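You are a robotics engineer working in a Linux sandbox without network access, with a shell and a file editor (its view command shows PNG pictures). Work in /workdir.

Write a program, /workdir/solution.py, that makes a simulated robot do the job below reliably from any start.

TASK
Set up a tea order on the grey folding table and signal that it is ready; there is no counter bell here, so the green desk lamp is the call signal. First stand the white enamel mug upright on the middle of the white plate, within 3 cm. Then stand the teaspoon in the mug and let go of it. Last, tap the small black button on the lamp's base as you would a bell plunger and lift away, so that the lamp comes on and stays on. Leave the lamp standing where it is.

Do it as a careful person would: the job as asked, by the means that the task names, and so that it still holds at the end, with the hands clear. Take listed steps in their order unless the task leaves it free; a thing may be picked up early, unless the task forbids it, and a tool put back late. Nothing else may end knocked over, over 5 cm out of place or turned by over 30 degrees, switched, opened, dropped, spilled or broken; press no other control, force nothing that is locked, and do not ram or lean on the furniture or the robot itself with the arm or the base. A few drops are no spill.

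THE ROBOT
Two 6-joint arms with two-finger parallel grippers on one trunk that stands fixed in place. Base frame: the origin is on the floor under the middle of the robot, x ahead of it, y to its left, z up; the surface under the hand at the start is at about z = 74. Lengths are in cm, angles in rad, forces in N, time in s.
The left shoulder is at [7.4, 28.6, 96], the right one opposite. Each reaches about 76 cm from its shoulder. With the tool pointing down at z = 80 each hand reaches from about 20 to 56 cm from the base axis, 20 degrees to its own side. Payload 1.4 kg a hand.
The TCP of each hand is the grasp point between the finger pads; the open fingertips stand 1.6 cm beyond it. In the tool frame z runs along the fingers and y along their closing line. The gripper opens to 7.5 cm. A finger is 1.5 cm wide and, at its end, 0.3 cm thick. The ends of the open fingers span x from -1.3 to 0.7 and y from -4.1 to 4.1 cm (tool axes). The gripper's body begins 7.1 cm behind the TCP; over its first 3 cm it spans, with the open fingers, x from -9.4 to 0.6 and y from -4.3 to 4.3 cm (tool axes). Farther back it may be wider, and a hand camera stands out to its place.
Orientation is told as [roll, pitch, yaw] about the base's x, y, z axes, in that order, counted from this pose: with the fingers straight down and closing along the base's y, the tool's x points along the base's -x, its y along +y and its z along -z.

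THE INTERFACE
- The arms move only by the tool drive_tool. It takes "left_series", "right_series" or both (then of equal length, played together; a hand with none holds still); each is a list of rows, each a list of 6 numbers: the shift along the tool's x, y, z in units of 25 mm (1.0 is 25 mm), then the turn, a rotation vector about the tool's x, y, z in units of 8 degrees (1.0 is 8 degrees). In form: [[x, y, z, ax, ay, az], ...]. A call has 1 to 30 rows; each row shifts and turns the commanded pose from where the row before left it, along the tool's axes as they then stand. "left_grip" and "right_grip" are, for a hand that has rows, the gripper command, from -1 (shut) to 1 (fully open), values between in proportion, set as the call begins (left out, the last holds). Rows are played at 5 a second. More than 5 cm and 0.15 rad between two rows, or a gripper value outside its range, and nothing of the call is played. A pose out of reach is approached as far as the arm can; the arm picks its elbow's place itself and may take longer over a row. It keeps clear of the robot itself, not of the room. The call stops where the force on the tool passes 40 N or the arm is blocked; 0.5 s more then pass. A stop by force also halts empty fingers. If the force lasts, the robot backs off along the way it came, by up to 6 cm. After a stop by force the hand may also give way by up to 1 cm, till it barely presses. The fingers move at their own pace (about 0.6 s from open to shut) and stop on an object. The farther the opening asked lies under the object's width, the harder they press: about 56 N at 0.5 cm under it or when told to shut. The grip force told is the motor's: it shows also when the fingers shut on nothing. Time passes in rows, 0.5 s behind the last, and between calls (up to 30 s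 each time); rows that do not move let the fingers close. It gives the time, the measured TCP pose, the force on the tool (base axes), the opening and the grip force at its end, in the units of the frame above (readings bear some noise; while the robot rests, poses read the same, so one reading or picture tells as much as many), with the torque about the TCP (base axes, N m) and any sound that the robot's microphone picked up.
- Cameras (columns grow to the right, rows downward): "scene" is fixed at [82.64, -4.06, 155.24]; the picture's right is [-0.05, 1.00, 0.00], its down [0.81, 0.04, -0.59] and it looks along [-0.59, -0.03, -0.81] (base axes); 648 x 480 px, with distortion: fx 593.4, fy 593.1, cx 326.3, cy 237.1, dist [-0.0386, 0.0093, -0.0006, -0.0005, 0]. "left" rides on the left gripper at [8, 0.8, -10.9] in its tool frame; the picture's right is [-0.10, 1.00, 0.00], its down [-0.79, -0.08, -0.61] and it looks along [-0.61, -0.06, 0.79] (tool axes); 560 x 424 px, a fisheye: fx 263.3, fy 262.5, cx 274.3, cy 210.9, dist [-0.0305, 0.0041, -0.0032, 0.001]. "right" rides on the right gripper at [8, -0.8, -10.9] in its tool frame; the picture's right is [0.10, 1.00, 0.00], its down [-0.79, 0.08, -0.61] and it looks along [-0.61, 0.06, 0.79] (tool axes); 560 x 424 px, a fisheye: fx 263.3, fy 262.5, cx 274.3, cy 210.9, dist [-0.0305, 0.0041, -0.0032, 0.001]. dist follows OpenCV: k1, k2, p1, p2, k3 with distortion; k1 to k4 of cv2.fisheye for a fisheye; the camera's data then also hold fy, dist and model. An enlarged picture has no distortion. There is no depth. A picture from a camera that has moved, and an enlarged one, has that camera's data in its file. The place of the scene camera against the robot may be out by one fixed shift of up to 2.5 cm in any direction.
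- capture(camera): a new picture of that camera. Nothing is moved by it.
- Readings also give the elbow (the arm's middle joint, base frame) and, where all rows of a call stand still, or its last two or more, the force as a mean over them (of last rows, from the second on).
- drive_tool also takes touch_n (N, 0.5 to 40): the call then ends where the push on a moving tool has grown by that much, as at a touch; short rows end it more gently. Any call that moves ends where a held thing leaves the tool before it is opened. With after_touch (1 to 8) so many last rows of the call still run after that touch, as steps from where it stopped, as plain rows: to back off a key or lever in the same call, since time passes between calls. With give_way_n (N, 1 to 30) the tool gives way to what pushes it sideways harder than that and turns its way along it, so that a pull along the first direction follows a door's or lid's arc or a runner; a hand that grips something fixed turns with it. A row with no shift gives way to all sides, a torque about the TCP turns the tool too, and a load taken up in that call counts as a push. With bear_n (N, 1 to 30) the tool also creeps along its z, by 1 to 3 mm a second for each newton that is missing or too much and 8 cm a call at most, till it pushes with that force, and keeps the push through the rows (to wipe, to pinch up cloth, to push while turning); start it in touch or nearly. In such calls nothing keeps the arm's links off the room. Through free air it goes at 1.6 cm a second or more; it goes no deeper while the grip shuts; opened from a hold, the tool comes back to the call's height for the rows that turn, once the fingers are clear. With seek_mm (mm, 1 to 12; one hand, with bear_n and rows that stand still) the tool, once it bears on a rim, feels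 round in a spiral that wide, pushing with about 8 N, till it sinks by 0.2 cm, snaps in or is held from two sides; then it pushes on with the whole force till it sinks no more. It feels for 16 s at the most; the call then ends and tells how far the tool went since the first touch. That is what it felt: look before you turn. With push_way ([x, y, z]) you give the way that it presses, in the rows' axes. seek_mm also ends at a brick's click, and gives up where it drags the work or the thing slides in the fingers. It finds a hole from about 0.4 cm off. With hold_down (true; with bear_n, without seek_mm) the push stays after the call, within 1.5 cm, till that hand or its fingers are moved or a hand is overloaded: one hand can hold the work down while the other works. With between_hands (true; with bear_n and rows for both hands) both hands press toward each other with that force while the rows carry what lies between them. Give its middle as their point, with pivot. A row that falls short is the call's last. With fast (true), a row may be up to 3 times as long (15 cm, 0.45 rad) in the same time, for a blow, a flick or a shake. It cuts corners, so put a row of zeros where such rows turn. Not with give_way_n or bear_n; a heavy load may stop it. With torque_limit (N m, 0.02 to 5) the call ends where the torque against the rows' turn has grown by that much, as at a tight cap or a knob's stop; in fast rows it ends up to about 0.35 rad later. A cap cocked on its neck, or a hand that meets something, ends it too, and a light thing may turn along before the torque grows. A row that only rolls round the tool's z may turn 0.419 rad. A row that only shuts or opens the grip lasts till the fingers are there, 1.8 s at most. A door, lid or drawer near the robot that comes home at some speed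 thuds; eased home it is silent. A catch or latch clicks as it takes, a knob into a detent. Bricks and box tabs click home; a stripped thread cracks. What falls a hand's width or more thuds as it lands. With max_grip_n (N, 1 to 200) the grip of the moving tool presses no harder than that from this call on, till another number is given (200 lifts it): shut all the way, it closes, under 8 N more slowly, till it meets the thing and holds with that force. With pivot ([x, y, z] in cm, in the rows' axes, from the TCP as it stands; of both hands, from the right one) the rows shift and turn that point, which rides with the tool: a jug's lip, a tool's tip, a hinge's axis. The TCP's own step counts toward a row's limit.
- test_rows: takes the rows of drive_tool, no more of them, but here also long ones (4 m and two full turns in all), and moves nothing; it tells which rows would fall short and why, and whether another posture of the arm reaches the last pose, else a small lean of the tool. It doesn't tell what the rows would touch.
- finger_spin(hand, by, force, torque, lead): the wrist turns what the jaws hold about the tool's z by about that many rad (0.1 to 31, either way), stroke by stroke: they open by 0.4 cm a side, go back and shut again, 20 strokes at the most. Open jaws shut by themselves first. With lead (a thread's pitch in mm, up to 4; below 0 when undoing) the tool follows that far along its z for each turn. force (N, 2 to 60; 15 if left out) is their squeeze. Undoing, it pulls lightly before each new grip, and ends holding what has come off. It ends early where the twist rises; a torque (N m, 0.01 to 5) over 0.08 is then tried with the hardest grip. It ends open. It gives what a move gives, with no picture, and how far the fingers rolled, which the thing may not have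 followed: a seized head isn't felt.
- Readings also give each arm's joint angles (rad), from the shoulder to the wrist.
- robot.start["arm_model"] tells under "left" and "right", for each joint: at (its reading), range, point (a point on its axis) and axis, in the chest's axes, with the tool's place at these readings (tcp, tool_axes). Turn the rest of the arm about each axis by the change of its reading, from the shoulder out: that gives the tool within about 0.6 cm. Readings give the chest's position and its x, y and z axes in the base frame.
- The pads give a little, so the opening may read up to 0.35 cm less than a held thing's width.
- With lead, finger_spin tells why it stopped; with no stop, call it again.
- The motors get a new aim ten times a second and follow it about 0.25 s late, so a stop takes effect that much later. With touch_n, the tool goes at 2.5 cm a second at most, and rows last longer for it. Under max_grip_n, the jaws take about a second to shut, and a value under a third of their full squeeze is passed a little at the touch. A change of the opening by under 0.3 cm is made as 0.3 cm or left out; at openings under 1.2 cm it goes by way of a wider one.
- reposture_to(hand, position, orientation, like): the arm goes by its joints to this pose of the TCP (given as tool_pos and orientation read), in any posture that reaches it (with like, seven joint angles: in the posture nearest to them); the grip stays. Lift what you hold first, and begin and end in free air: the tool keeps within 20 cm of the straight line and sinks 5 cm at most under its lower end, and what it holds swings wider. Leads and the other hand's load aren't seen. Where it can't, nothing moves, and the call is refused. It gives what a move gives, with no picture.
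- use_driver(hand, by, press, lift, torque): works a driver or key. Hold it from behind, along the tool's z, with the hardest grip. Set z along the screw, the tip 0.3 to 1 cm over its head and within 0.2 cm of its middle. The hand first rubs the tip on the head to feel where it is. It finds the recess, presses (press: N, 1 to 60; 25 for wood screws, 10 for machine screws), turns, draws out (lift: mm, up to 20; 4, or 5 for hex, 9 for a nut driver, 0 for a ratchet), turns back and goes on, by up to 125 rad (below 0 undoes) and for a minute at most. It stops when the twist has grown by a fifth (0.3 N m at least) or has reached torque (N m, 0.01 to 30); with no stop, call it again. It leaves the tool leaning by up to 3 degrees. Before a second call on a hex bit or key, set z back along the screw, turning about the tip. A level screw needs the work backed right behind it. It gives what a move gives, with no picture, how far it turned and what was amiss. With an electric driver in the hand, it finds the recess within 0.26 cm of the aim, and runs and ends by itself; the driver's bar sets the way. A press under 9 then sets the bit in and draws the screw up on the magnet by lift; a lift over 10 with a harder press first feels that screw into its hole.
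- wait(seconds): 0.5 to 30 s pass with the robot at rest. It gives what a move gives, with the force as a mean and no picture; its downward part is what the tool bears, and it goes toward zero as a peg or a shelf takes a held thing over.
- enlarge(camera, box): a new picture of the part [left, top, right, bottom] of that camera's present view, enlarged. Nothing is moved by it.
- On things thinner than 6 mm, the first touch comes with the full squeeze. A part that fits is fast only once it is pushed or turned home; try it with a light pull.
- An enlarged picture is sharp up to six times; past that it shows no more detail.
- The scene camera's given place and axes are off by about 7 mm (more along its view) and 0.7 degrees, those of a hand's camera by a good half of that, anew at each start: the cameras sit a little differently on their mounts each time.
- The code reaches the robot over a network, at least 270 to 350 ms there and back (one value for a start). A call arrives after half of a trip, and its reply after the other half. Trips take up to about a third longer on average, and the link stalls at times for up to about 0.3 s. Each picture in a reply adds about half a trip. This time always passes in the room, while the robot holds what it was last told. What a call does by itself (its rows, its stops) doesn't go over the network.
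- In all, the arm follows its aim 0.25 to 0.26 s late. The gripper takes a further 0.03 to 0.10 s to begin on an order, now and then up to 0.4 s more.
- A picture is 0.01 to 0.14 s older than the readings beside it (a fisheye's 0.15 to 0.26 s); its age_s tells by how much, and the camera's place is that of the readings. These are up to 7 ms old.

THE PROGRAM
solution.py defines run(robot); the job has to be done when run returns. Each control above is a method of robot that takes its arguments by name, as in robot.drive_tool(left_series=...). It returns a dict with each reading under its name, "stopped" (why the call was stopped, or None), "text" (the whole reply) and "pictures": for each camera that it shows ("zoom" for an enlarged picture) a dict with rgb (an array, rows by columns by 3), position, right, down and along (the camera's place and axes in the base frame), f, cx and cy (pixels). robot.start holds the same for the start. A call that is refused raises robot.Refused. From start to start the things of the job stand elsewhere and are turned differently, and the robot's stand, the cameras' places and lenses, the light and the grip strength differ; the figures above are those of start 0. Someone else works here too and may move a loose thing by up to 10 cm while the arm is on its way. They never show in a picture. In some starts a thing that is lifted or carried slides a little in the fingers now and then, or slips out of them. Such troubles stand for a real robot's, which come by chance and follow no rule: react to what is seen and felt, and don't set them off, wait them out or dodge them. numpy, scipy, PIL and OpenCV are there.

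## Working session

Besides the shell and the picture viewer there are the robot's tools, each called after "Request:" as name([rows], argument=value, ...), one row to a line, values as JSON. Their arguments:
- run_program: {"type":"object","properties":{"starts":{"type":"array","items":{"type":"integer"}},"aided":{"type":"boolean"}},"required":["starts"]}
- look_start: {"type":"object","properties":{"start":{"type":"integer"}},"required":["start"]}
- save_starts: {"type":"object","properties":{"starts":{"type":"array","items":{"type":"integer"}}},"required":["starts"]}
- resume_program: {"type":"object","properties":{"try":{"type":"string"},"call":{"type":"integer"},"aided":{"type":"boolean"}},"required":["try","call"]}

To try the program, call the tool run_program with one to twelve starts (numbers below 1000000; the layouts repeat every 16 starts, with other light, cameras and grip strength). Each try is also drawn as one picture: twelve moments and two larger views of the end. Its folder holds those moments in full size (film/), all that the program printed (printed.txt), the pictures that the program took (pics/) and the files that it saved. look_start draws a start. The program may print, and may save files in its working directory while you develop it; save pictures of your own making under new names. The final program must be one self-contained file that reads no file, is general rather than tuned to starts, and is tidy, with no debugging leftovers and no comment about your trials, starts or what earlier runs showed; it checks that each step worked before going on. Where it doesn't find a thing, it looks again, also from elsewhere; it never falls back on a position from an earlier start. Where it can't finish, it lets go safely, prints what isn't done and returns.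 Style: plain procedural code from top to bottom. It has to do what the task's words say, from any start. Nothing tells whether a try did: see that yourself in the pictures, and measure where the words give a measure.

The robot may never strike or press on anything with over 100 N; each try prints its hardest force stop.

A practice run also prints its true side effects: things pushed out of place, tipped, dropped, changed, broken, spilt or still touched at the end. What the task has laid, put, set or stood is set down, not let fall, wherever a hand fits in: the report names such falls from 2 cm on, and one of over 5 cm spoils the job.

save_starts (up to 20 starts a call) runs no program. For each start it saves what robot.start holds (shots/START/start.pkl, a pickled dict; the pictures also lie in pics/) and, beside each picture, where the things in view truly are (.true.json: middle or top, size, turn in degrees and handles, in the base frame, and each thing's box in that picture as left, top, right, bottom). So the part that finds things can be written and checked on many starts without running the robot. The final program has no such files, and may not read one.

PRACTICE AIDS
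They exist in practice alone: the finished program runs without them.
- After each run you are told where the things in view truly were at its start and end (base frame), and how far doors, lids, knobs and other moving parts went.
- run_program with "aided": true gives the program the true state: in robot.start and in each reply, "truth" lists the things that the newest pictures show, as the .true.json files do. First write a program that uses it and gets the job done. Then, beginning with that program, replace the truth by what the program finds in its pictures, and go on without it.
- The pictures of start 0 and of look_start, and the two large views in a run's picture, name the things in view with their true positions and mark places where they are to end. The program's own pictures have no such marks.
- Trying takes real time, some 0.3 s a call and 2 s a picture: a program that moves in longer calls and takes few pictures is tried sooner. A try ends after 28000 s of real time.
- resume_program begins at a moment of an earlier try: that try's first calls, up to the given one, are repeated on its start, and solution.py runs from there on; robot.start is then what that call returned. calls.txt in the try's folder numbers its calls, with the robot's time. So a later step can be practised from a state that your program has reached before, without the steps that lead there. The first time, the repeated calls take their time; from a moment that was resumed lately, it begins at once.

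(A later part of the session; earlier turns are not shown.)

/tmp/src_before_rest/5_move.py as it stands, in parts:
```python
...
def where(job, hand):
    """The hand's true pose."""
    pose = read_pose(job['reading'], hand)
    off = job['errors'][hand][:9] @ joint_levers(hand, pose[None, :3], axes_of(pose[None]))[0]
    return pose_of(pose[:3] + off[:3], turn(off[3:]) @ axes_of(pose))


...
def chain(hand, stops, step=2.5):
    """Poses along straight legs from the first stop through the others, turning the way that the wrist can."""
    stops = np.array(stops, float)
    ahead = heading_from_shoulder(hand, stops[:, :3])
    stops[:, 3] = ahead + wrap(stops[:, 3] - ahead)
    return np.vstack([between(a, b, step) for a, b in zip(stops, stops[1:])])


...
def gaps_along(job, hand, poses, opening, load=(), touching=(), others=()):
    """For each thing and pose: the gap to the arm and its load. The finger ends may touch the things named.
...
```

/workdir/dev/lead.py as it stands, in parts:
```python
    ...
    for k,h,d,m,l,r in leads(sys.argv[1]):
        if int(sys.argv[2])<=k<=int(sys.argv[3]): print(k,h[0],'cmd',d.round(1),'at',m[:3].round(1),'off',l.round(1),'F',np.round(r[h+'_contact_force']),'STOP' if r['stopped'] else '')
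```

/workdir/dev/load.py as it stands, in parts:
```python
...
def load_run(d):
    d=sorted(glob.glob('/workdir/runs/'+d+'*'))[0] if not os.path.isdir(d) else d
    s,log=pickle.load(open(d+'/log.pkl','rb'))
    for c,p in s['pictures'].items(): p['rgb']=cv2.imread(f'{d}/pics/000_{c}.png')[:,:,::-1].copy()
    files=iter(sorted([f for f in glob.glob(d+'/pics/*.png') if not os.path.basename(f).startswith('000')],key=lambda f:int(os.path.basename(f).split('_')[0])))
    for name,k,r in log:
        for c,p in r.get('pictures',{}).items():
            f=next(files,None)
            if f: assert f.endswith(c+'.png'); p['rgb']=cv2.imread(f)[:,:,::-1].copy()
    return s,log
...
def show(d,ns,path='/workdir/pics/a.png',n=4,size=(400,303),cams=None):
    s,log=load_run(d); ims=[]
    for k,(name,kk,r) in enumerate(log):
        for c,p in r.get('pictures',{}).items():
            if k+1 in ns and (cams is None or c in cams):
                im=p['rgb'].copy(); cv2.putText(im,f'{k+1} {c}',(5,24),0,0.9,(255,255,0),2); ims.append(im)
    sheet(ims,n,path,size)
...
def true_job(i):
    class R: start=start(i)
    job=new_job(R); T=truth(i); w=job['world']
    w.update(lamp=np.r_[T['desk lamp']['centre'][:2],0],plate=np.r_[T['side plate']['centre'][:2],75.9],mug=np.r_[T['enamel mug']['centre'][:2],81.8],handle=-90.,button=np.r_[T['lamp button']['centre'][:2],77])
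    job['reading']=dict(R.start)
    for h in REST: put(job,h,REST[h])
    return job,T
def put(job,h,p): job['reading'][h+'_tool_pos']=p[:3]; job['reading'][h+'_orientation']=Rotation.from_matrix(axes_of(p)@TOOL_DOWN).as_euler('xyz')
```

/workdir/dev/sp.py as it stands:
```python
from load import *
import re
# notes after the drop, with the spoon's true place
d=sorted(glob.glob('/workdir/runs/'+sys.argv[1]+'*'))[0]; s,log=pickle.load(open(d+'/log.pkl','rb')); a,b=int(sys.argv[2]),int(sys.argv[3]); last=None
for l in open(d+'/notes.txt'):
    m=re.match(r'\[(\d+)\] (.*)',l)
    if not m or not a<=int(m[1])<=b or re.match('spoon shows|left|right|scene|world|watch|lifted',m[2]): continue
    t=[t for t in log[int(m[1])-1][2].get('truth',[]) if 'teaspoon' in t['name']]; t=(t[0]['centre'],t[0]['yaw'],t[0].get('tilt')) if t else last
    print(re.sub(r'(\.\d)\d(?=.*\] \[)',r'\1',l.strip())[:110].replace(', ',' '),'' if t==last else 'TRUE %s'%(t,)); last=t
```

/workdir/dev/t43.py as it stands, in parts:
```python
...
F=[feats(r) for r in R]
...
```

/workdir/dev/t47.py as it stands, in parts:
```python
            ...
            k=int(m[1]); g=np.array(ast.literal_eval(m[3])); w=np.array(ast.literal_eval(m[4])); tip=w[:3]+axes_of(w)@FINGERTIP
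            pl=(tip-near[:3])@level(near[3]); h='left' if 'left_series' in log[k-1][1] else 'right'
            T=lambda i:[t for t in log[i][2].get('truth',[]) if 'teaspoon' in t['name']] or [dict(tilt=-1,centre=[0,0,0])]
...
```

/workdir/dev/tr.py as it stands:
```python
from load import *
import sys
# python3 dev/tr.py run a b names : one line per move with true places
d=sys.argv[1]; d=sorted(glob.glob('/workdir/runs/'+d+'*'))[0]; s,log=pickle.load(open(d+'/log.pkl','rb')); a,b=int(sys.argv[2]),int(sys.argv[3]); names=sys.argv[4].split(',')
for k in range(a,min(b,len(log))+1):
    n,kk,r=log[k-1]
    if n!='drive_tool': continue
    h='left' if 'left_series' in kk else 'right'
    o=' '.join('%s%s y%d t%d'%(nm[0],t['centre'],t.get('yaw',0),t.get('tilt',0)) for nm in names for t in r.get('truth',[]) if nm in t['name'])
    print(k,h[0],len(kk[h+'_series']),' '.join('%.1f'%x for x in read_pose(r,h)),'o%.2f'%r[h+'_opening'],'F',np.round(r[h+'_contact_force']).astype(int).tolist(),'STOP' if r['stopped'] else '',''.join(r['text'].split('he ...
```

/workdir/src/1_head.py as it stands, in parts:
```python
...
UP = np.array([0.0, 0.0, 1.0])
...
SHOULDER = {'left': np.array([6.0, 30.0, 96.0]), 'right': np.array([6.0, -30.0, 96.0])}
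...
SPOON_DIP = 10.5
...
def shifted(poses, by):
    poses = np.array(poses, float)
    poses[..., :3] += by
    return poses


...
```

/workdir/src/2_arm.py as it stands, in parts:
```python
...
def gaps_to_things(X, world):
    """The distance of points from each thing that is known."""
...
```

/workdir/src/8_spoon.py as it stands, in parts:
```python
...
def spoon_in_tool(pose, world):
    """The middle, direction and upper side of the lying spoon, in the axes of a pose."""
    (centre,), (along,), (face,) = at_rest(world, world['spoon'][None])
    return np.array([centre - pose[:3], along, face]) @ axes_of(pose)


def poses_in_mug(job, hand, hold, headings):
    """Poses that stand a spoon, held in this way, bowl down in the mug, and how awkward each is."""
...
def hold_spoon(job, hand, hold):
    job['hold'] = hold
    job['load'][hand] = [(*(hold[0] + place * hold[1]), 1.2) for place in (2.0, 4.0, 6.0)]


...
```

Request:
run_program(starts=[64,70,52,80], aided=true)

```text
start 64: the program ran to its end; ended at 575 s after 311 calls; force stops 1, the hardest at 40 N; side effects: none; picture: runs/024_start64/film.png
truly, at the start (base frame, cm): enamel mug middle [54.6, -20.8, 78.0], turned -90.0 degrees; side plate middle [34.6, -20.0, 75.0], turned -73.0 degrees; teaspoon middle [23.9, 15.1, 74.7], turned -93.0 degrees; lamp button middle [54.2, 12.3, 76.6], slid to -0.0 (shut 0.0, open 0.3); lamp gooseneck middle [60.7, 8.2, 96.7], turned to -0.0 degrees (shut -70.0, open 70.0); lamp neck middle [59.5, 13.7, 91.3], turned to 0.2 degrees (shut -35.0, open 30.0); lamp shade middle [62.7, 1.4, 97.9], turned to 0.0 degrees (shut -50.0, open 40.0); desk lamp middle [59.2, 10.3, 80.8], turned -90.0 degrees
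truly, at the end (base frame, cm): enamel mug middle [34.9, -20.9, 78.6], turned -78.0 degrees; side plate middle [34.6, -20.0, 75.0], turned -73.0 degrees; teaspoon middle [36.3, -22.0, 81.2], turned 116.0 degrees; lamp button middle [54.2, 12.3, 76.6], slid to -0.0 (shut 0.0, open 0.3); lamp neck middle [59.5, 13.7, 91.3], turned to 0.2 degrees (shut -35.0, open 30.0); packet of labels middle [60.8, 23.6, 74.6], turned -90.0 degrees
truly, parts that move: lamp button slides from 0 (shut) to 3 (open) mm: -0 at the start, -0 to -0 on the way, -0 at the end; lamp gooseneck turns from -70 (shut) to 70 (open) degrees: -0 at the start, -0 to -0 on the way, -0 at the end; lamp neck turns from -35 (shut) to 30 (open) degrees: 0.2 at the start, 0.2 to 0.2 on the way, 0.2 at the end; lamp shade turns from -50 (shut) to 40 (open) degrees: 0 at the start, 0 to 0 on the way, 0 at the end; locking tongue turns from 0 (shut) to 60 (open) degrees: -6 at the start, -6 to -6 on the way, -6 at the end; locking tab turns from 0 (shut) to 90 (open) degrees: -0 at the start, -0 to -0 on the way, -0 at the end
Done: mug on the plate
Trying the teaspoon again: the teaspoon is no longer where it was
Trying the teaspoon again: cycle
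Trying the teaspoon again: cycle
Trying the teaspoon again: cycle
Trying the teaspoon again: cycle
Trying the teaspoon again: cycle
Done: teaspoon in the mug
Done: lamp on

start 70: the program ran to its end; ended at 525 s after 285 calls; force stops 0; side effects: none; picture: runs/024_start70/film.png
truly, at the start (base frame, cm): enamel mug middle [61.3, -6.4, 78.0], turned -90.0 degrees; side plate middle [35.9, -16.4, 75.0], turned 106.0 degrees; teaspoon middle [30.2, 21.9, 74.7], turned -119.0 degrees; lamp button middle [54.2, 12.3, 76.6], slid to -0.0 (shut 0.0, open 0.3); lamp gooseneck middle [60.7, 8.2, 96.7], turned to -0.0 degrees (shut -70.0, open 70.0); lamp neck middle [59.5, 13.7, 91.3], turned to 0.2 degrees (shut -35.0, open 30.0); lamp shade middle [62.7, 1.4, 97.9], turned to 0.0 degrees (shut -50.0, open 40.0); desk lamp middle [59.2, 10.3, 80.8], turned -90.0 degrees
truly, at the end (base frame, cm): enamel mug middle [36.4, -17.3, 78.6], turned -97.0 degrees; side plate middle [35.9, -16.4, 75.0], turned 106.0 degrees; teaspoon middle [39.3, -16.7, 81.0], turned 161.0 degrees; lamp button middle [54.2, 12.3, 76.6], slid to -0.0 (shut 0.0, open 0.3); lamp neck middle [59.5, 13.7, 91.3], turned to 0.2 degrees (shut -35.0, open 30.0); packet of labels middle [60.8, 23.6, 74.6], turned -90.0 degrees
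truly, parts that move: lamp button slides from 0 (shut) to 3 (open) mm: -0 at the start, -0 to -0 on the way, -0 at the end; lamp gooseneck turns from -70 (shut) to 70 (open) degrees: -0 at the start, -0 to -0 on the way, -0 at the end; lamp neck turns from -35 (shut) to 30 (open) degrees: 0.2 at the start, 0.2 to 0.2 on the way, 0.2 at the end; lamp shade turns from -50 (shut) to 40 (open) degrees: 0 at the start, 0 to 0 on the way, 0 at the end
Done: mug on the plate
Trying the teaspoon again: cycle
Trying the teaspoon again: cycle
Trying the teaspoon again: the teaspoon did not come along: stopped in row 7 (left hand): the held thing left the tool; the commanded pose is now the measured one
Trying the teaspoon again: cycle
Trying the teaspoon again: cycle
Trying the teaspoon again: cycle
Done: teaspoon in the mug
Done: lamp on

start 52: the program ran to its end; ended at 468 s after 274 calls; force stops 0; side effects: none; picture: runs/024_start52/film.png
truly, at the start (base frame, cm): enamel mug middle [63.0, -24.6, 78.0], turned -90.0 degrees; side plate middle [35.7, -10.0, 75.0], turned 104.0 degrees; teaspoon middle [45.7, 19.8, 74.7], turned -110.0 degrees; lamp button middle [59.2, 17.3, 76.6], slid to -0.0 (shut 0.0, open 0.3); lamp gooseneck middle [65.7, 13.2, 96.7], turned to -0.0 degrees (shut -70.0, open 70.0); lamp neck middle [64.5, 18.7, 91.3], turned to 0.2 degrees (shut -35.0, open 30.0); lamp shade middle [67.7, 6.4, 97.9], turned to 0.0 degrees (shut -50.0, open 40.0); desk lamp middle [64.2, 15.3, 80.8], turned -90.0 degrees
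truly, at the end (base frame, cm): enamel mug middle [35.9, -10.5, 78.6], turned -87.0 degrees; side plate middle [35.7, -10.0, 75.0], turned 104.0 degrees; teaspoon middle [38.0, -8.8, 80.6], turned -153.0 degrees; lamp button middle [59.2, 17.3, 76.6], slid to -0.0 (shut 0.0, open 0.3); lamp neck middle [64.5, 18.7, 91.3], turned to 0.2 degrees (shut -35.0, open 30.0); packet of labels middle [65.8, 28.6, 74.6], turned -90.0 degrees; lamp gooseneck middle [65.7, 13.2, 96.7], turned to -0.0 degrees (shut -70.0, open 70.0)
truly, parts that move: lamp button slides from 0 (shut) to 3 (open) mm: -0 at the start, -0 to -0 on the way, -0 at the end; lamp gooseneck turns from -70 (shut) to 70 (open) degrees: -0 at the start, -0 to -0 on the way, -0 at the end; lamp neck turns from -35 (shut) to 30 (open) degrees: 0.2 at the start, 0.2 to 0.2 on the way, 0.2 at the end; lamp shade turns from -50 (shut) to 40 (open) degrees: 0 at the start, 0 to 0 on the way, 0 at the end; locking tongue turns from 0 (shut) to 60 (open) degrees: -6 at the start, -6 to -6 on the way, -6 at the end; locking tab turns from 0 (shut) to 90 (open) degrees: -0 at the start, -0 to -0 on the way, -0 at the end
Done: mug on the plate
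Trying the teaspoon again: cycle
Trying the teaspoon again: cycle
Trying the teaspoon again: cycle
Trying the teaspoon again: cycle
Trying the teaspoon again: the left hand did not arrive: stopped in row 7 (left hand): the held thing left the tool; the commanded pose is now the measured one
Done: teaspoon in the mug
Done: lamp on

start 80: the program ran to its end; ended at 745 s after 402 calls; force stops 8, the hardest at 41 N; side effects: none; picture: runs/024_start80/film.png
truly, at the start (base frame, cm): enamel mug middle [54.6, -20.8, 78.0], turned -90.0 degrees; side plate middle [34.6, -20.0, 75.0], turned -73.0 degrees; teaspoon middle [23.9, 15.1, 74.7], turned -93.0 degrees; lamp button middle [54.2, 12.3, 76.6], slid to -0.0 (shut 0.0, open 0.3); lamp gooseneck middle [60.7, 8.2, 96.7], turned to -0.0 degrees (shut -70.0, open 70.0); lamp neck middle [59.5, 13.7, 91.3], turned to 0.2 degrees (shut -35.0, open 30.0); lamp shade middle [62.7, 1.4, 97.9], turned to 0.0 degrees (shut -50.0, open 40.0); desk lamp middle [59.2, 10.3, 80.8], turned -90.0 degrees
truly, at the end (base frame, cm): enamel mug middle [34.8, -20.8, 78.6], turned -80.0 degrees; side plate middle [34.6, -20.0, 75.0], turned -73.0 degrees; teaspoon middle [23.7, 20.7, 74.5], turned -71.0 degrees; lamp button middle [54.2, 12.3, 76.6], slid to -0.0 (shut 0.0, open 0.3); lamp neck middle [59.5, 13.7, 91.3], turned to 0.2 degrees (shut -35.0, open 30.0); packet of labels middle [60.8, 23.6, 74.6], turned -90.0 degrees
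truly, parts that move: lamp button slides from 0 (shut) to 3 (open) mm: -0 at the start, -0 to -0 on the way, -0 at the end; lamp gooseneck turns from -70 (shut) to 70 (open) degrees: -0 at the start, -0 to -0 on the way, -0 at the end; lamp neck turns from -35 (shut) to 30 (open) degrees: 0.2 at the start, 0.2 to 0.2 on the way, 0.2 at the end; lamp shade turns from -50 (shut) to 40 (open) degrees: 0 at the start, 0 to 0 on the way, 0 at the end; locking tongue turns from 0 (shut) to 60 (open) degrees: -6 at the start, -6 to -6 on the way, -6 at the end; locking tab turns from 0 (shut) to 90 (open) degrees: -0 at the start, -0 to -0 on the way, -0 at the end
Trying the mug again: the mug is no longer where it was
Done: mug on the plate
Trying the teaspoon again: cycle
Trying the teaspoon again: the fingers shut on something thicker than the teaspoon
Trying the teaspoon again: the fingers shut on something thicker than the teaspoon
Trying the teaspoon again: cycle
Trying the teaspoon again: the left hand has no clear way
Trying the teaspoon again: cycle
Trying the teaspoon again: the fingers shut on something thicker than the teaspoon
Trying the teaspoon again: the fingers shut on something thicker than the teaspoon
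Trying the teaspoon again: cycle
Trying the teaspoon again: the left hand has no clear way
Not done: teaspoon in the mug, lamp on (the teaspoon does not stand in the mug)
```

```bash
cd /workdir && python3 dev/t47.py 024 | cut -c1-900; python3 dev/sp.py 024_start80 80 260 | cut -c1-150; grep STOP runs/024_start64/notes.txt
```

```text
27 ok: 24_52 102 pl-2.0 sl25 tz0.3 o0.68 | 24_52 133 pl-3.9 sl25 tz0.2 o0.8 | 24_52 164 pl-1.8 sl25 tz0.3 o0.68 | 24_52 196 pl-4.0 sl25 tz0.3 o0.76 | 24_52 254 pl-4.0 sl25 tz0.3 o0.74 | 24_64 112 pl-1.8 sl30 tz0.2 o0.57 | 24_64 145 pl-4.0 sl4 tz0.2 o0.71 | 24_64 178 pl-2.0 sl10 tz0.3 o0.63 | 24_64 210 pl-4.0 sl10 tz0.3 o0.74 | 24_64 244 pl-2.1 sl10 tz0.3 o0.66 | 24_64 276 pl-3.7 sl26 tz0.4 o0.73 | 24_70 101 pl-2.0 sl25 tz0.4 o0.66 | 24_70 130 pl-4.0 sl25 tz0.4 o0.72 | 24_70 176 pl-1.9 sl26 tz0.4 o0.66 | 24_70 205 pl-3.9 sl26 tz0.4 o0.72 | 24_70 236 pl-2.0 sl25 tz0.5 o0.69 | 24_70 265 pl-4.0 sl25 tz0.4 o0.72 | 24_80 114 pl-1.7 sl27 tz0.4 o0.92 | 24_80 147 pl-3.8 sl26 tz0.3 o2.12 | 24_80 186 pl-3.6 sl27 tz0.4 o1.34 | 24_80 205 pl-3.6 sl27 tz0.4 o1.06 | 24_80 236 pl-2.1 sl9 tz-0.0 o0.6 | 24_80 269 pl-3.0 sl28 tz0.2 o0.74 | 24_80 315 pl-1.7 sl26 tz0.4 o1.62 | 24_80 336 pl-1.7 sl27 tz0.4 o1.8
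24_52 227 pl-2.0 sl25 tz0.3 ld 1.06 o 0.68 F52 tilt 0 0 1 SLIP +2 calls 4.9s z89
24_70 159 pl-1.9 sl26 tz0.4 ld 1.12 o 0.66 F59 tilt 0 4 6 SLIP +1 calls 2.4s z80
[86] set down 1.0 [33.2 -19.6 74.5] [33.3 -20.22 75.9] TRUE ([23.9, 15.1, 74.7], -93.0, 0)
[96] empty mug shows 0.03 
[96] mug stands [33.2 -19.6 82.6] [33.29 -20.22 75.9] 0.04 
[96] spoon grip left 1.8 [22.62 17.89 75.36 87.5 -25.0 0.0] 3.0 
[101] spoon [22.7 14.7 74.7 267.0] [0.72 0.67] 
[101] spoon grip left 1.48 [22.92 17.47 75.36 87.0 -25.0 0.0] 3.0 
[105] near spoon [23.0 14.7 74.7 267.0] [0.2 -0.0 0.0 0.0] [0.83] 
[114] STOP stopped in row 1 (left hand): the force on the tool passed its limit at 40 TRUE ([23.4, 14.8, 74.7], -89.0, 18)
[114] gripped 1.2 [23.1 17.4 75.3 87.0 -25.0 0.0] [22.46 17.27 75.71 87.09 -27.44 2.08] 0.92 
[127] spoon grip left 0.75 [23.28 19.46 75.36 87.0 -25.0 0.0] 3.0 TRUE ([23.4, 14.6, 74.7], -90.0, 13)
[133] spoon [22.3 14.2 74.7 -89.4] [0.78 0.61] 
[133] spoon grip left 1.92 [22.33 18.95 75.36 90.59 -25.0 0.0] 3.0 
[137] near spoon [22.5 14.2 74.7 -88.5] [0.1 0.0 0.0 0.8] [0.76] 
[147] STOP stopped in row 1 (left hand): the force on the tool passed its limit at 40 TRUE ([22.4, 14.3, 74.7], -90.0, 18)
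[147] gripped 1.0 [22.3 18.9 75.3 91.4 -25.0 0.0] [21.63 18.75 75.66 91.82 -26.67 2.56] 2.12 
[149] spoon grip left 1.9 [22.39 18.95 75.36 91.43 -25.0 0.0] 3.0 
[155] spoon [21.3 14.4 74.7 -91.1] [0.56 0.55] 
[155] spoon grip left 18.19 [21.45 19.24 75.36 88.84 -25.0 0.0] 1.8 
[156] slide [21.2 9.7 74.3] [1.04 5.91 0.0] 
[158] near spoon [21.7 14.3 74.7 -85.9] [0.4 -0.1 0.0 5.2] [0.42] 
[168] spoon grip left 2.98 [22.52 24.3 75.55 94.09 -0.0 0.0] 3.0 TRUE ([24.1, 18.4, 74.7], -92.0, 13)
[173] spoon [23.0 18.2 74.7 269.2] [0.72 0.58] 
[173] spoon grip left 0.96 [23.14 22.95 75.36 89.25 -25.0 0.0] 3.0 
[177] near spoon [23.2 18.0 74.7 270.0] [0.1 -0.2 0.0 0.8] [0.71] 
[186] STOP stopped in row 1 (left hand): the force on the tool passed its limit at 41 TRUE ([23.3, 17.9, 74.7], -91.0, 3)
[186] gripped 1.3 [23.2 22.7 75.3 90.0 -25.0 0.0] [22.39 22.43 75.75 90.37 -27.37 1.82] 1.34 
[188] spoon grip left 0.95 [23.2 22.75 75.36 90.09 -25.0 0.0] 3.0 TRUE ([23.4, 17.9, 74.7], -91.0, 0)
[194] spoon [22.2 17.6 74.7 267.6] [0.7 0.68] 
[194] spoon grip left 1.63 [22.4 22.38 75.36 87.66 -25.0 0.0] 3.0 
[198] near spoon [22.4 17.4 74.7 268.5] [0.2 -0.2 0.0 0.9] [0.77] 
[205] STOP stopped in row 1 (left hand): the force on the tool passed its limit at 40 TRUE ([23.0, 17.6, 74.7], -88.0, 5)
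[205] gripped 1.1 [22.5 22.1 75.3 88.5 -25.0 0.0] [21.97 21.85 75.75 88.88 -27.13 1.72] 1.06 
[217] spoon grip left 1.99 [22.51 20.18 75.36 88.57 -25.0 0.0] 3.0 TRUE ([23.1, 17.5, 74.7], -87.0, 13)
[223] spoon [22.1 17.3 74.7 -86.2] [0.71 0.54] 
[223] spoon grip left 6.36 [22.0 19.48 75.54 -86.25 10.0 0.0] 1.8 
[227] near spoon [22.2 17.1 74.7 -92.4] [0.1 -0.1 0.0 -6.1] [0.49] 
[236] gripped 1.0 [22.3 19.3 75.5 -92.4 10.0 0.0] [21.94 19.41 75.51 -92.03 9.8 -1.28] 0.6 TRUE ([22.8, 17.5, 74.7], -92.0, 0)
[248] spoon grip left 1.56 [22.46 21.88 75.36 87.59 -25.0 0.0] 3.0 TRUE ([22.8, 17.6, 74.7], -92.0, 0)
[254] spoon [21.7 17.4 74.7 269.3] [0.54 0.54] 
[254] spoon grip left 4.93 [21.82 22.15 75.36 89.34 -25.0 0.0] 1.8 
[258] near spoon [21.9 17.0 74.7 269.3] [0.2 -0.3 0.0 0.0] [0.49] 
[276] STOP stopped in row 1 (left hand): the force on the tool passed its limit at 40 
[299] STOP stopped in row 3 (left hand): the force on the tool changed by as much as w
[302] STOP stopped in row 2 (left hand): the force on the tool changed by as much as w
```

```bash
cd /workdir && cat > dev/t40.py <<'E'
from load import *
show('024_start80',[99,101,105,137,158,258],n=3,size=(560,424))
E
python3 dev/t40.py; python3 dev/tr.py 024_start80 106 116 teaspoon | cut -c1-200; python3 dev/sp.py 024_start64 90 330 | grep -E "STOP|gripped|near" | cut -c1-150 | head -8
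```

```text
106 l 2 24.1 17.4 77.7 85.3 -25.0 -3.3 o3.00 F [0, -1, 2]   t[23.9 15.1 74.7] y-93 t0
107 l 2 23.8 17.5 77.5 86.0 -25.5 -2.4 o3.00 F [1, -1, 1]   t[23.9 15.1 74.7] y-93 t0
108 l 3 23.7 17.4 76.4 85.8 -25.5 -2.4 o3.00 F [-1, 0, 2]   t[23.9 15.1 74.7] y-93 t0
109 l 1 23.7 17.4 76.0 85.8 -25.5 -2.5 o3.00 F [0, 0, 2]   t[23.9 15.1 74.7] y-93 t0
110 l 1 23.7 17.4 75.8 85.8 -25.5 -2.5 o3.01 F [0, 2, 4]   t[23.9 15.1 74.7] y-93 t0
111 l 1 23.7 17.4 75.8 86.1 -25.9 -2.2 o3.01 F [-3, 6, 14]   t[23.9 15.1 74.7] y-93 t0
112 l 1 23.7 17.4 75.7 85.9 -26.6 -2.0 o3.01 F [-2, 10, 16]   t[23.9 15.1 74.7] y-93 t0
113 l 1 23.7 17.4 75.7 85.9 -26.4 -2.1 o3.02 F [-1, 16, 23]   t[23.9 15.1 74.7] y-93 t0
114 l 4 23.1 17.2 75.9 85.8 -27.7 -0.6 o0.92 F [0, 0, -1] STOP  t[23.4 14.8 74.7] y-89 t18
115 l 7 23.0 17.2 81.0 85.8 -27.3 -0.9 o0.92 F [1, 1, -2]   t[23.4 14.8 74.7] y-89 t18
116 l 23 36.0 -19.9 96.2 -20.5 44.7 0.0 o0.92 F [-1, 4, 0]   t[23.4 14.8 74.7] y-89 t18
[103] near spoon [24.9 6.6 74.7 272.9] [-0.1 -0.0 0.0 0.8] [0.6] 
[112] gripped 1.3 [24.7 9.3 75.3 -87.0 30.0 0.0] [24.48 9.16 75.54 -86.86 30.85 -1.06] 0.57 TRUE ([25.8, 6.7, 74.7], -89.0, 13)
[136] near spoon [23.9 6.2 74.7 268.0] [-0.1 -0.3 0.0 -1.6] [0.8] 
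[145] gripped 1.3 [24.0 10.4 75.5 88.0 -5.0 0.0] [23.75 10.46 75.73 87.96 -4.91 0.66] 0.71 TRUE ([25.1, 6.4, 74.7], -88.0, 19)
[168] near spoon [24.2 6.4 74.7 271.6] [-0.1 -0.2 0.0 0.0] [0.68] 
[178] gripped 1.0 [24.1 8.7 75.5 91.6 -10.0 0.0] [23.94 8.77 75.77 91.65 -10.16 0.73] 0.63 TRUE ([25.3, 6.5, 74.8], -90.0, 13)
[200] near spoon [23.7 6.3 74.7 266.8] [-0.1 0.0 0.0 -1.6] [0.81] 
[210] gripped 1.1 [24.0 10.6 75.5 86.8 -10.0 0.0] [23.74 10.68 75.83 86.81 -10.05 0.65] 0.74 TRUE ([24.9, 6.4, 74.7], -93.0, 1)
```

View /workdir/pics/a.png

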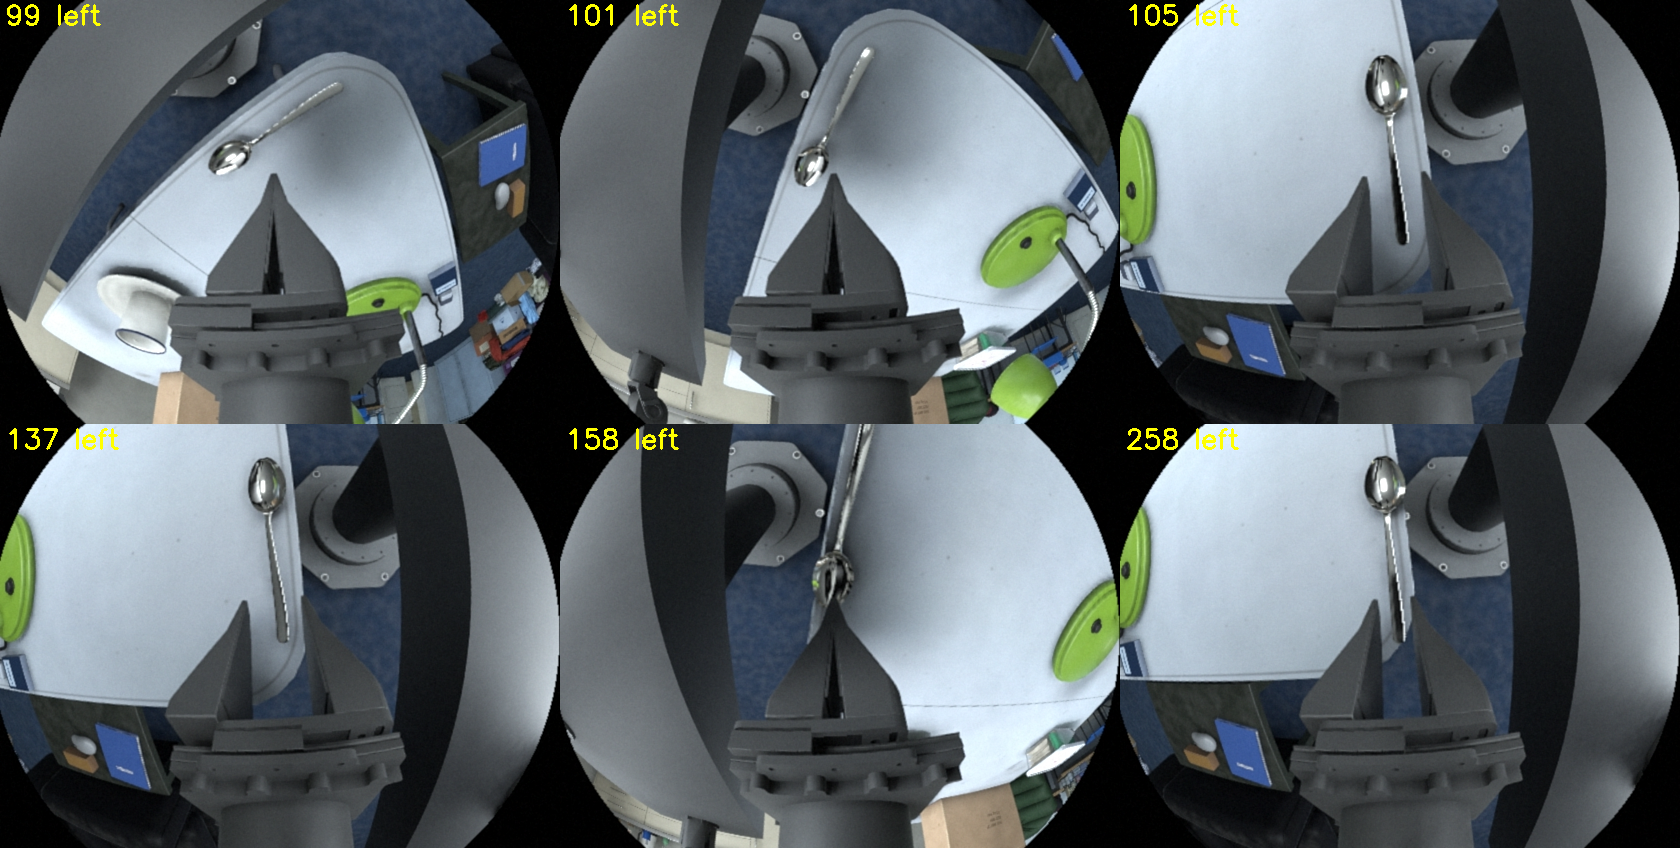

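```bash
cd /workdir && cat > dev/t50.py <<'E'
from load import *
import re,ast
for d in sorted(glob.glob('runs/02[1-9]*')):
    if len(sys.argv)>1 and d[5:8]<sys.argv[1]: continue
    s,log=pickle.load(open(d+'/log.pkl','rb')); N=open(d+'/notes.txt').read().split('\n'); n=0
    for l in N:
        m=re.match(r'\[(\d+)\] (gripped|set down) ([-\d.]+ )(\[.*?\])',l)
        if not m or n>=2: continue
        n+=1; k=int(m[1])-(m[2]=='gripped'); j=k
        h='left' if 'left_series' in log[k-1][1] else 'right'
        while len(log[j-1][1].get(h+'_series',[]))==1: j-=1
        z=[log[i-1][2][h+'_tool_pos'][2] for i in range(j,k+1)]; F=np.array([log[i-1][2][h+'_contact_force'] for i in range(j,k+2)])
        print(d[6:].replace('start',''),m[2][0],'%d'%np.linalg.norm((np.array(log[k-1][2][h+'_tool_pos'])-SHOULDER[h])[:2]),' '.join('%d:%d'%(round(10*(a-b)),f) for a,b,f in zip(z,z[1:],F[1:,2]-F[0,2])),'>%d'%np.linalg.norm(F[-1]),end=' | ')
E
python3 dev/t50.py
```

```text
21_51 s 45 4:0 4:0 -1:0 1:3 0:2 >1 | 21_51 s 42 5:0 1:0 1:3 1:2 0:5 >4 | 21_52 s 36 3:1 3:2 3:2 0:5 0:7 1:8 >4 | 21_52 g 41 3:1 0:1 0:1 0:2 >5 | 21_61 s 41 5:-2 1:2 0:1 0:2 0:3 >1 | 21_61 g 45 5:0 1:1 0:1 0:4 >6 | 22_64 s 28 3:0 3:0 1:2 0:5 1:10 >4 | 22_64 g 52 6:0 0:0 0:2 -1:2 >6 | 22_66 s 35 4:0 2:2 0:4 0:6 0:7 >3 | 22_66 g 28 4:0 1:1 0:1 0:4 >6 | 22_67 s 44 6:0 4:0 -1:1 0:3 0:3 0:5 >1 | 22_67 g 45 2:-1 2:3 0:1 0:2 >6 | 22_69 s 40 4:0 4:0 1:2 0:3 1:4 >4 | 22_69 g 56 5:0 0:1 0:2 0:5 >4 | 22_71 s 37 5:0 2:1 0:4 0:6 1:9 >5 | 22_71 g 37 2:2 5:0 1:2 1:4 0:4 >7 | 22_74 s 34 5:0 2:0 0:3 0:5 1:10 >4 | 22_74 g 58 3:0 2:0 0:1 0:3 0:4 >5 | 22_75 s 42 3:0 4:0 0:3 0:4 1:7 >3 | 22_75 g 55 3:2 0:3 0:4 0:5 >8 | 22_79 s 41 5:1 0:2 1:4 0:6 >3 | 22_79 g 32 3:1 3:1 0:2 0:5 >5 | 23_64 s 28 5:1 4:0 2:4 1:5 1:7 1:10 >5 | 23_64 g 20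 5:-3 3:4 0:10 0:16 0:20 >13 | 23_66 s 35 4:0 3:1 0:2 0:5 0:8 >2 | 23_66 g 28 4:0 0:1 0:0 1:4 >6 | 23_67 s 40 4:-1 4:0 2:0 0:0 0:3 0:3 >1 | 23_67 g 38 3:1 0:2 1:4 0:4 >6 | 23_70 s 53 3:2 4:3 2:2 1:2 0:2 0:2 >6 | 23_70 s 30 3:0 5:0 1:1 0:6 1:8 1:12 >4 | 24_52 s 36 4:0 2:0 2:1 0:3 0:7 >3 | 24_52 g 41 5:0 2:1 0:2 1:3 0:4 >6 | 24_64 s 30 4:0 4:2 0:5 1:8 1:11 >6 | 24_64 g 29 3:0 3:2 0:8 0:13 0:20 >20 | 24_70 s 31 3:0 3:0 2:2 0:4 1:5 1:6 >1 | 24_70 g 26 4:0 0:2 0:5 0:6 >8 | 24_80 s 31 5:-1 2:0 0:3 1:7 0:7 >5 | 24_80 g 21 4:0 2:2 0:12 1:13 0:21 >1 | 
```

```bash
cd /workdir && python3 dev/sp.py 024_start80 228 402 | cut -c1-130 | grep -vE "\] (spoon \[|near)" | head -40; python3 dev/tr.py 024_start80 236 242 teaspoon | cut -c1-200
```

```text
[236] gripped 1.0 [22.3 19.3 75.5 -92.4 10.0 0.0] [21.94 19.41 75.51 -92.03 9.8 -1.28] 0.6 TRUE ([22.8, 17.5, 74.7], -92.0, 0)
[248] spoon grip left 1.56 [22.46 21.88 75.36 87.59 -25.0 0.0] 3.0 TRUE ([22.8, 17.6, 74.7], -92.0, 0)
[254] spoon grip left 4.93 [21.82 22.15 75.36 89.34 -25.0 0.0] 1.8 
[269] gripped 1.2 [22.0 21.7 75.3 89.3 -25.0 0.0] [21.77 20.79 75.51 88.52 -28.05 0.04] 0.74 TRUE ([22.7, 16.6, 74.9], -90.0, 5)
[281] spoon grip left 4.51 [22.02 19.76 75.36 89.34 -25.0 0.0] 1.8 TRUE ([22.6, 16.1, 74.7], -91.0, 5)
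[287] spoon grip left 17.09 [21.53 18.07 75.54 90.25 -5.0 0.0] 1.8 
[288] slide [21.5 11.1 74.3] [1.04 5.91 0.0] 
[299] spoon grip left 3.33 [22.74 24.2 75.55 95.43 -0.0 0.0] 3.0 TRUE ([24.4, 20.8, 74.7], -92.0, 13)
[304] spoon grip left 1.21 [23.4 23.42 75.36 89.84 -25.0 0.0] 3.0 
[315] STOP stopped in row 1 (left hand): the force on the tool passed its limit at 40 TRUE ([24.0, 20.7, 74.7], -90.0, 13)
[315] gripped 1.0 [23.4 23.4 75.3 90.6 -25.0 0.0] [22.85 23.19 75.78 90.89 -26.89 1.89] 1.62 
[317] spoon grip left 1.17 [23.49 23.42 75.36 90.68 -25.0 0.0] 3.0 
[323] spoon grip left 1.84 [22.81 23.4 75.36 91.66 -25.0 0.0] 3.0 
[336] STOP stopped in row 1 (left hand): the force on the tool passed its limit at 40 TRUE ([23.9, 20.5, 74.7], -90.0, 13)
[336] gripped 1.2 [23.2 23.3 75.3 90.7 -25.0 0.0] [22.71 23.12 75.76 91.41 -27.1 1.9] 1.88 
[338] spoon grip left 1.39 [23.22 23.39 75.36 90.75 -25.0 0.0] 3.0 
[344] spoon grip left 1.54 [22.96 22.99 75.36 88.93 -25.0 0.0] 3.0 
[357] STOP stopped in row 1 (left hand): the force on the tool passed its limit at 41 TRUE ([22.9, 20.2, 74.6], -86.0, 18)
[357] gripped 1.2 [22.9 22.9 75.3 92.3 -25.0 0.0] [22.11 22.55 75.8 92.78 -26.67 2.28] 1.15 
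[369] spoon grip left 1.41 [22.85 24.99 75.36 92.36 -25.0 0.0] 3.0 TRUE ([23.1, 20.2, 74.6], -87.0, 18)
[375] spoon grip left 7.82 [21.81 23.84 75.55 -88.0 0.0 0.0] 1.8 
[388] STOP stopped in row 1 (left hand): the force on the tool passed its limit at 40 TRUE ([23.0, 20.5, 75.1], -83.0, 91)
[388] gripped 1.0 [22.4 23.0 75.5 -94.1 0.0 0.0] [21.94 23.25 75.61 -93.9 -1.12 -1.71] 0.17 
236 l 4 22.8 19.0 75.6 -93.5 10.9 0.7 o0.60 F [-4, 1, 29]   t[22.8 17.5 74.7] y-92 t0
237 l 7 22.7 19.1 79.2 -93.9 11.0 1.6 o0.60 F [0, 0, -2]   t[22.7 17.8 78.1] y-93 t1
238 r 2 29.1 -46.4 98.3 -3.7 12.6 -1.3 o0.00 F [1, -1, 1]   t[22.7 17.8 78.1] y-93 t1
239 l 2 22.9 19.0 80.8 -93.7 10.7 1.0 o0.60 F [0, 0, -2]   t[22.8 17.7 79.7] y-92 t1
240 l 6 23.1 18.8 76.8 -93.8 10.9 1.2 o0.60 F [0, 0, 2]   t[23.1 17.5 75.8] y-92 t1
241 l 2 22.8 19.0 76.3 -93.6 11.0 0.9 o0.60 F [-1, -1, 0]   t[22.9 17.6 75.3] y-92 t1
242 l 1 22.6 19.0 76.0 -93.2 10.7 0.4 o0.60 F [0, 2, 2]   t[22.7 17.7 74.9] y-92 t0
```

```bash
cd /workdir && cat > dev/t51.py <<'E'
from load import *
job,T=true_job(0); w=job['world']; w.update(lamp=np.array([58.3,10.2,0]),plate=np.array([33.3,-20.2,75.9]),mug=np.array([33.2,-19.6,82.6]),handle=-80.,spoon=np.array([22.2,17.1,74.7,-92.4]))
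hand='left'; g=np.array([21.94,19.41,75.51,-92.03,9.8,-1.28]); put(job,hand,shifted(g,4*UP)); job['reading']['left_opening']=0.6
hold=spoon_in_tool(g,w); hold_spoon(job,hand,hold)
poses,cost=poses_in_mug(job,hand,hold,np.arange(-170,171,10)); i=(cost+np.abs(poses[:,3]+92)/200).argmin(); goal=shifted(poses[i],SPOON_DIP*UP); print(goal.round(1),cost[i])
P=np.vstack([where(job,hand),chain(hand,[where(job,hand),goal],4)]); G=gaps_along(job,hand,P,0.6,job['load'][hand])
print(list(gaps_to_things(P[:,:3],w))+['arm','joints']); print(G.min(1).round(1)); print(np.c_[P,G[[1,-1]].T].round(1)[::3])
E
python3 dev/t51.py
```

```text
[ 32.9 -20.5  95.3  50.  -65.2   0. ] 2.4210570132693805
['table', 'trunk', 'plate', 'mug', 'handle', 'foot', 'lamp', 'arm', 'joints']
[  3.5   1.3   6.8   1.8   5.7  18.8   6.9   8.  -21.8]
[[ 21.9  19.4  79.5 -92.    9.8  -1.3   1.3  16.1]
 [ 23.2  15.   81.3 -76.2   1.5  -1.1   3.2  27.4]
 [ 24.4  10.5  83.  -60.5  -6.9  -1.    5.5  24.8]
 [ 25.6   6.1  84.8 -44.7 -15.2  -0.9   7.6  12.4]
 [ 26.8   1.7  86.5 -28.9 -23.5  -0.7   8.9  -0.9]
 [ 28.   -2.8  88.3 -13.1 -31.9  -0.6  10.1 -20.8]
 [ 29.2  -7.2  90.1   2.7 -40.2  -0.4  11.6 -21.8]
 [ 30.4 -11.6  91.8  18.4 -48.5  -0.3  13.1 -20.2]
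 [ 31.7 -16.   93.6  34.2 -56.9  -0.1  13.3 -15.2]
 [ 32.9 -20.5  95.3  50.  -65.2   0.   15.3   1.5]]
```

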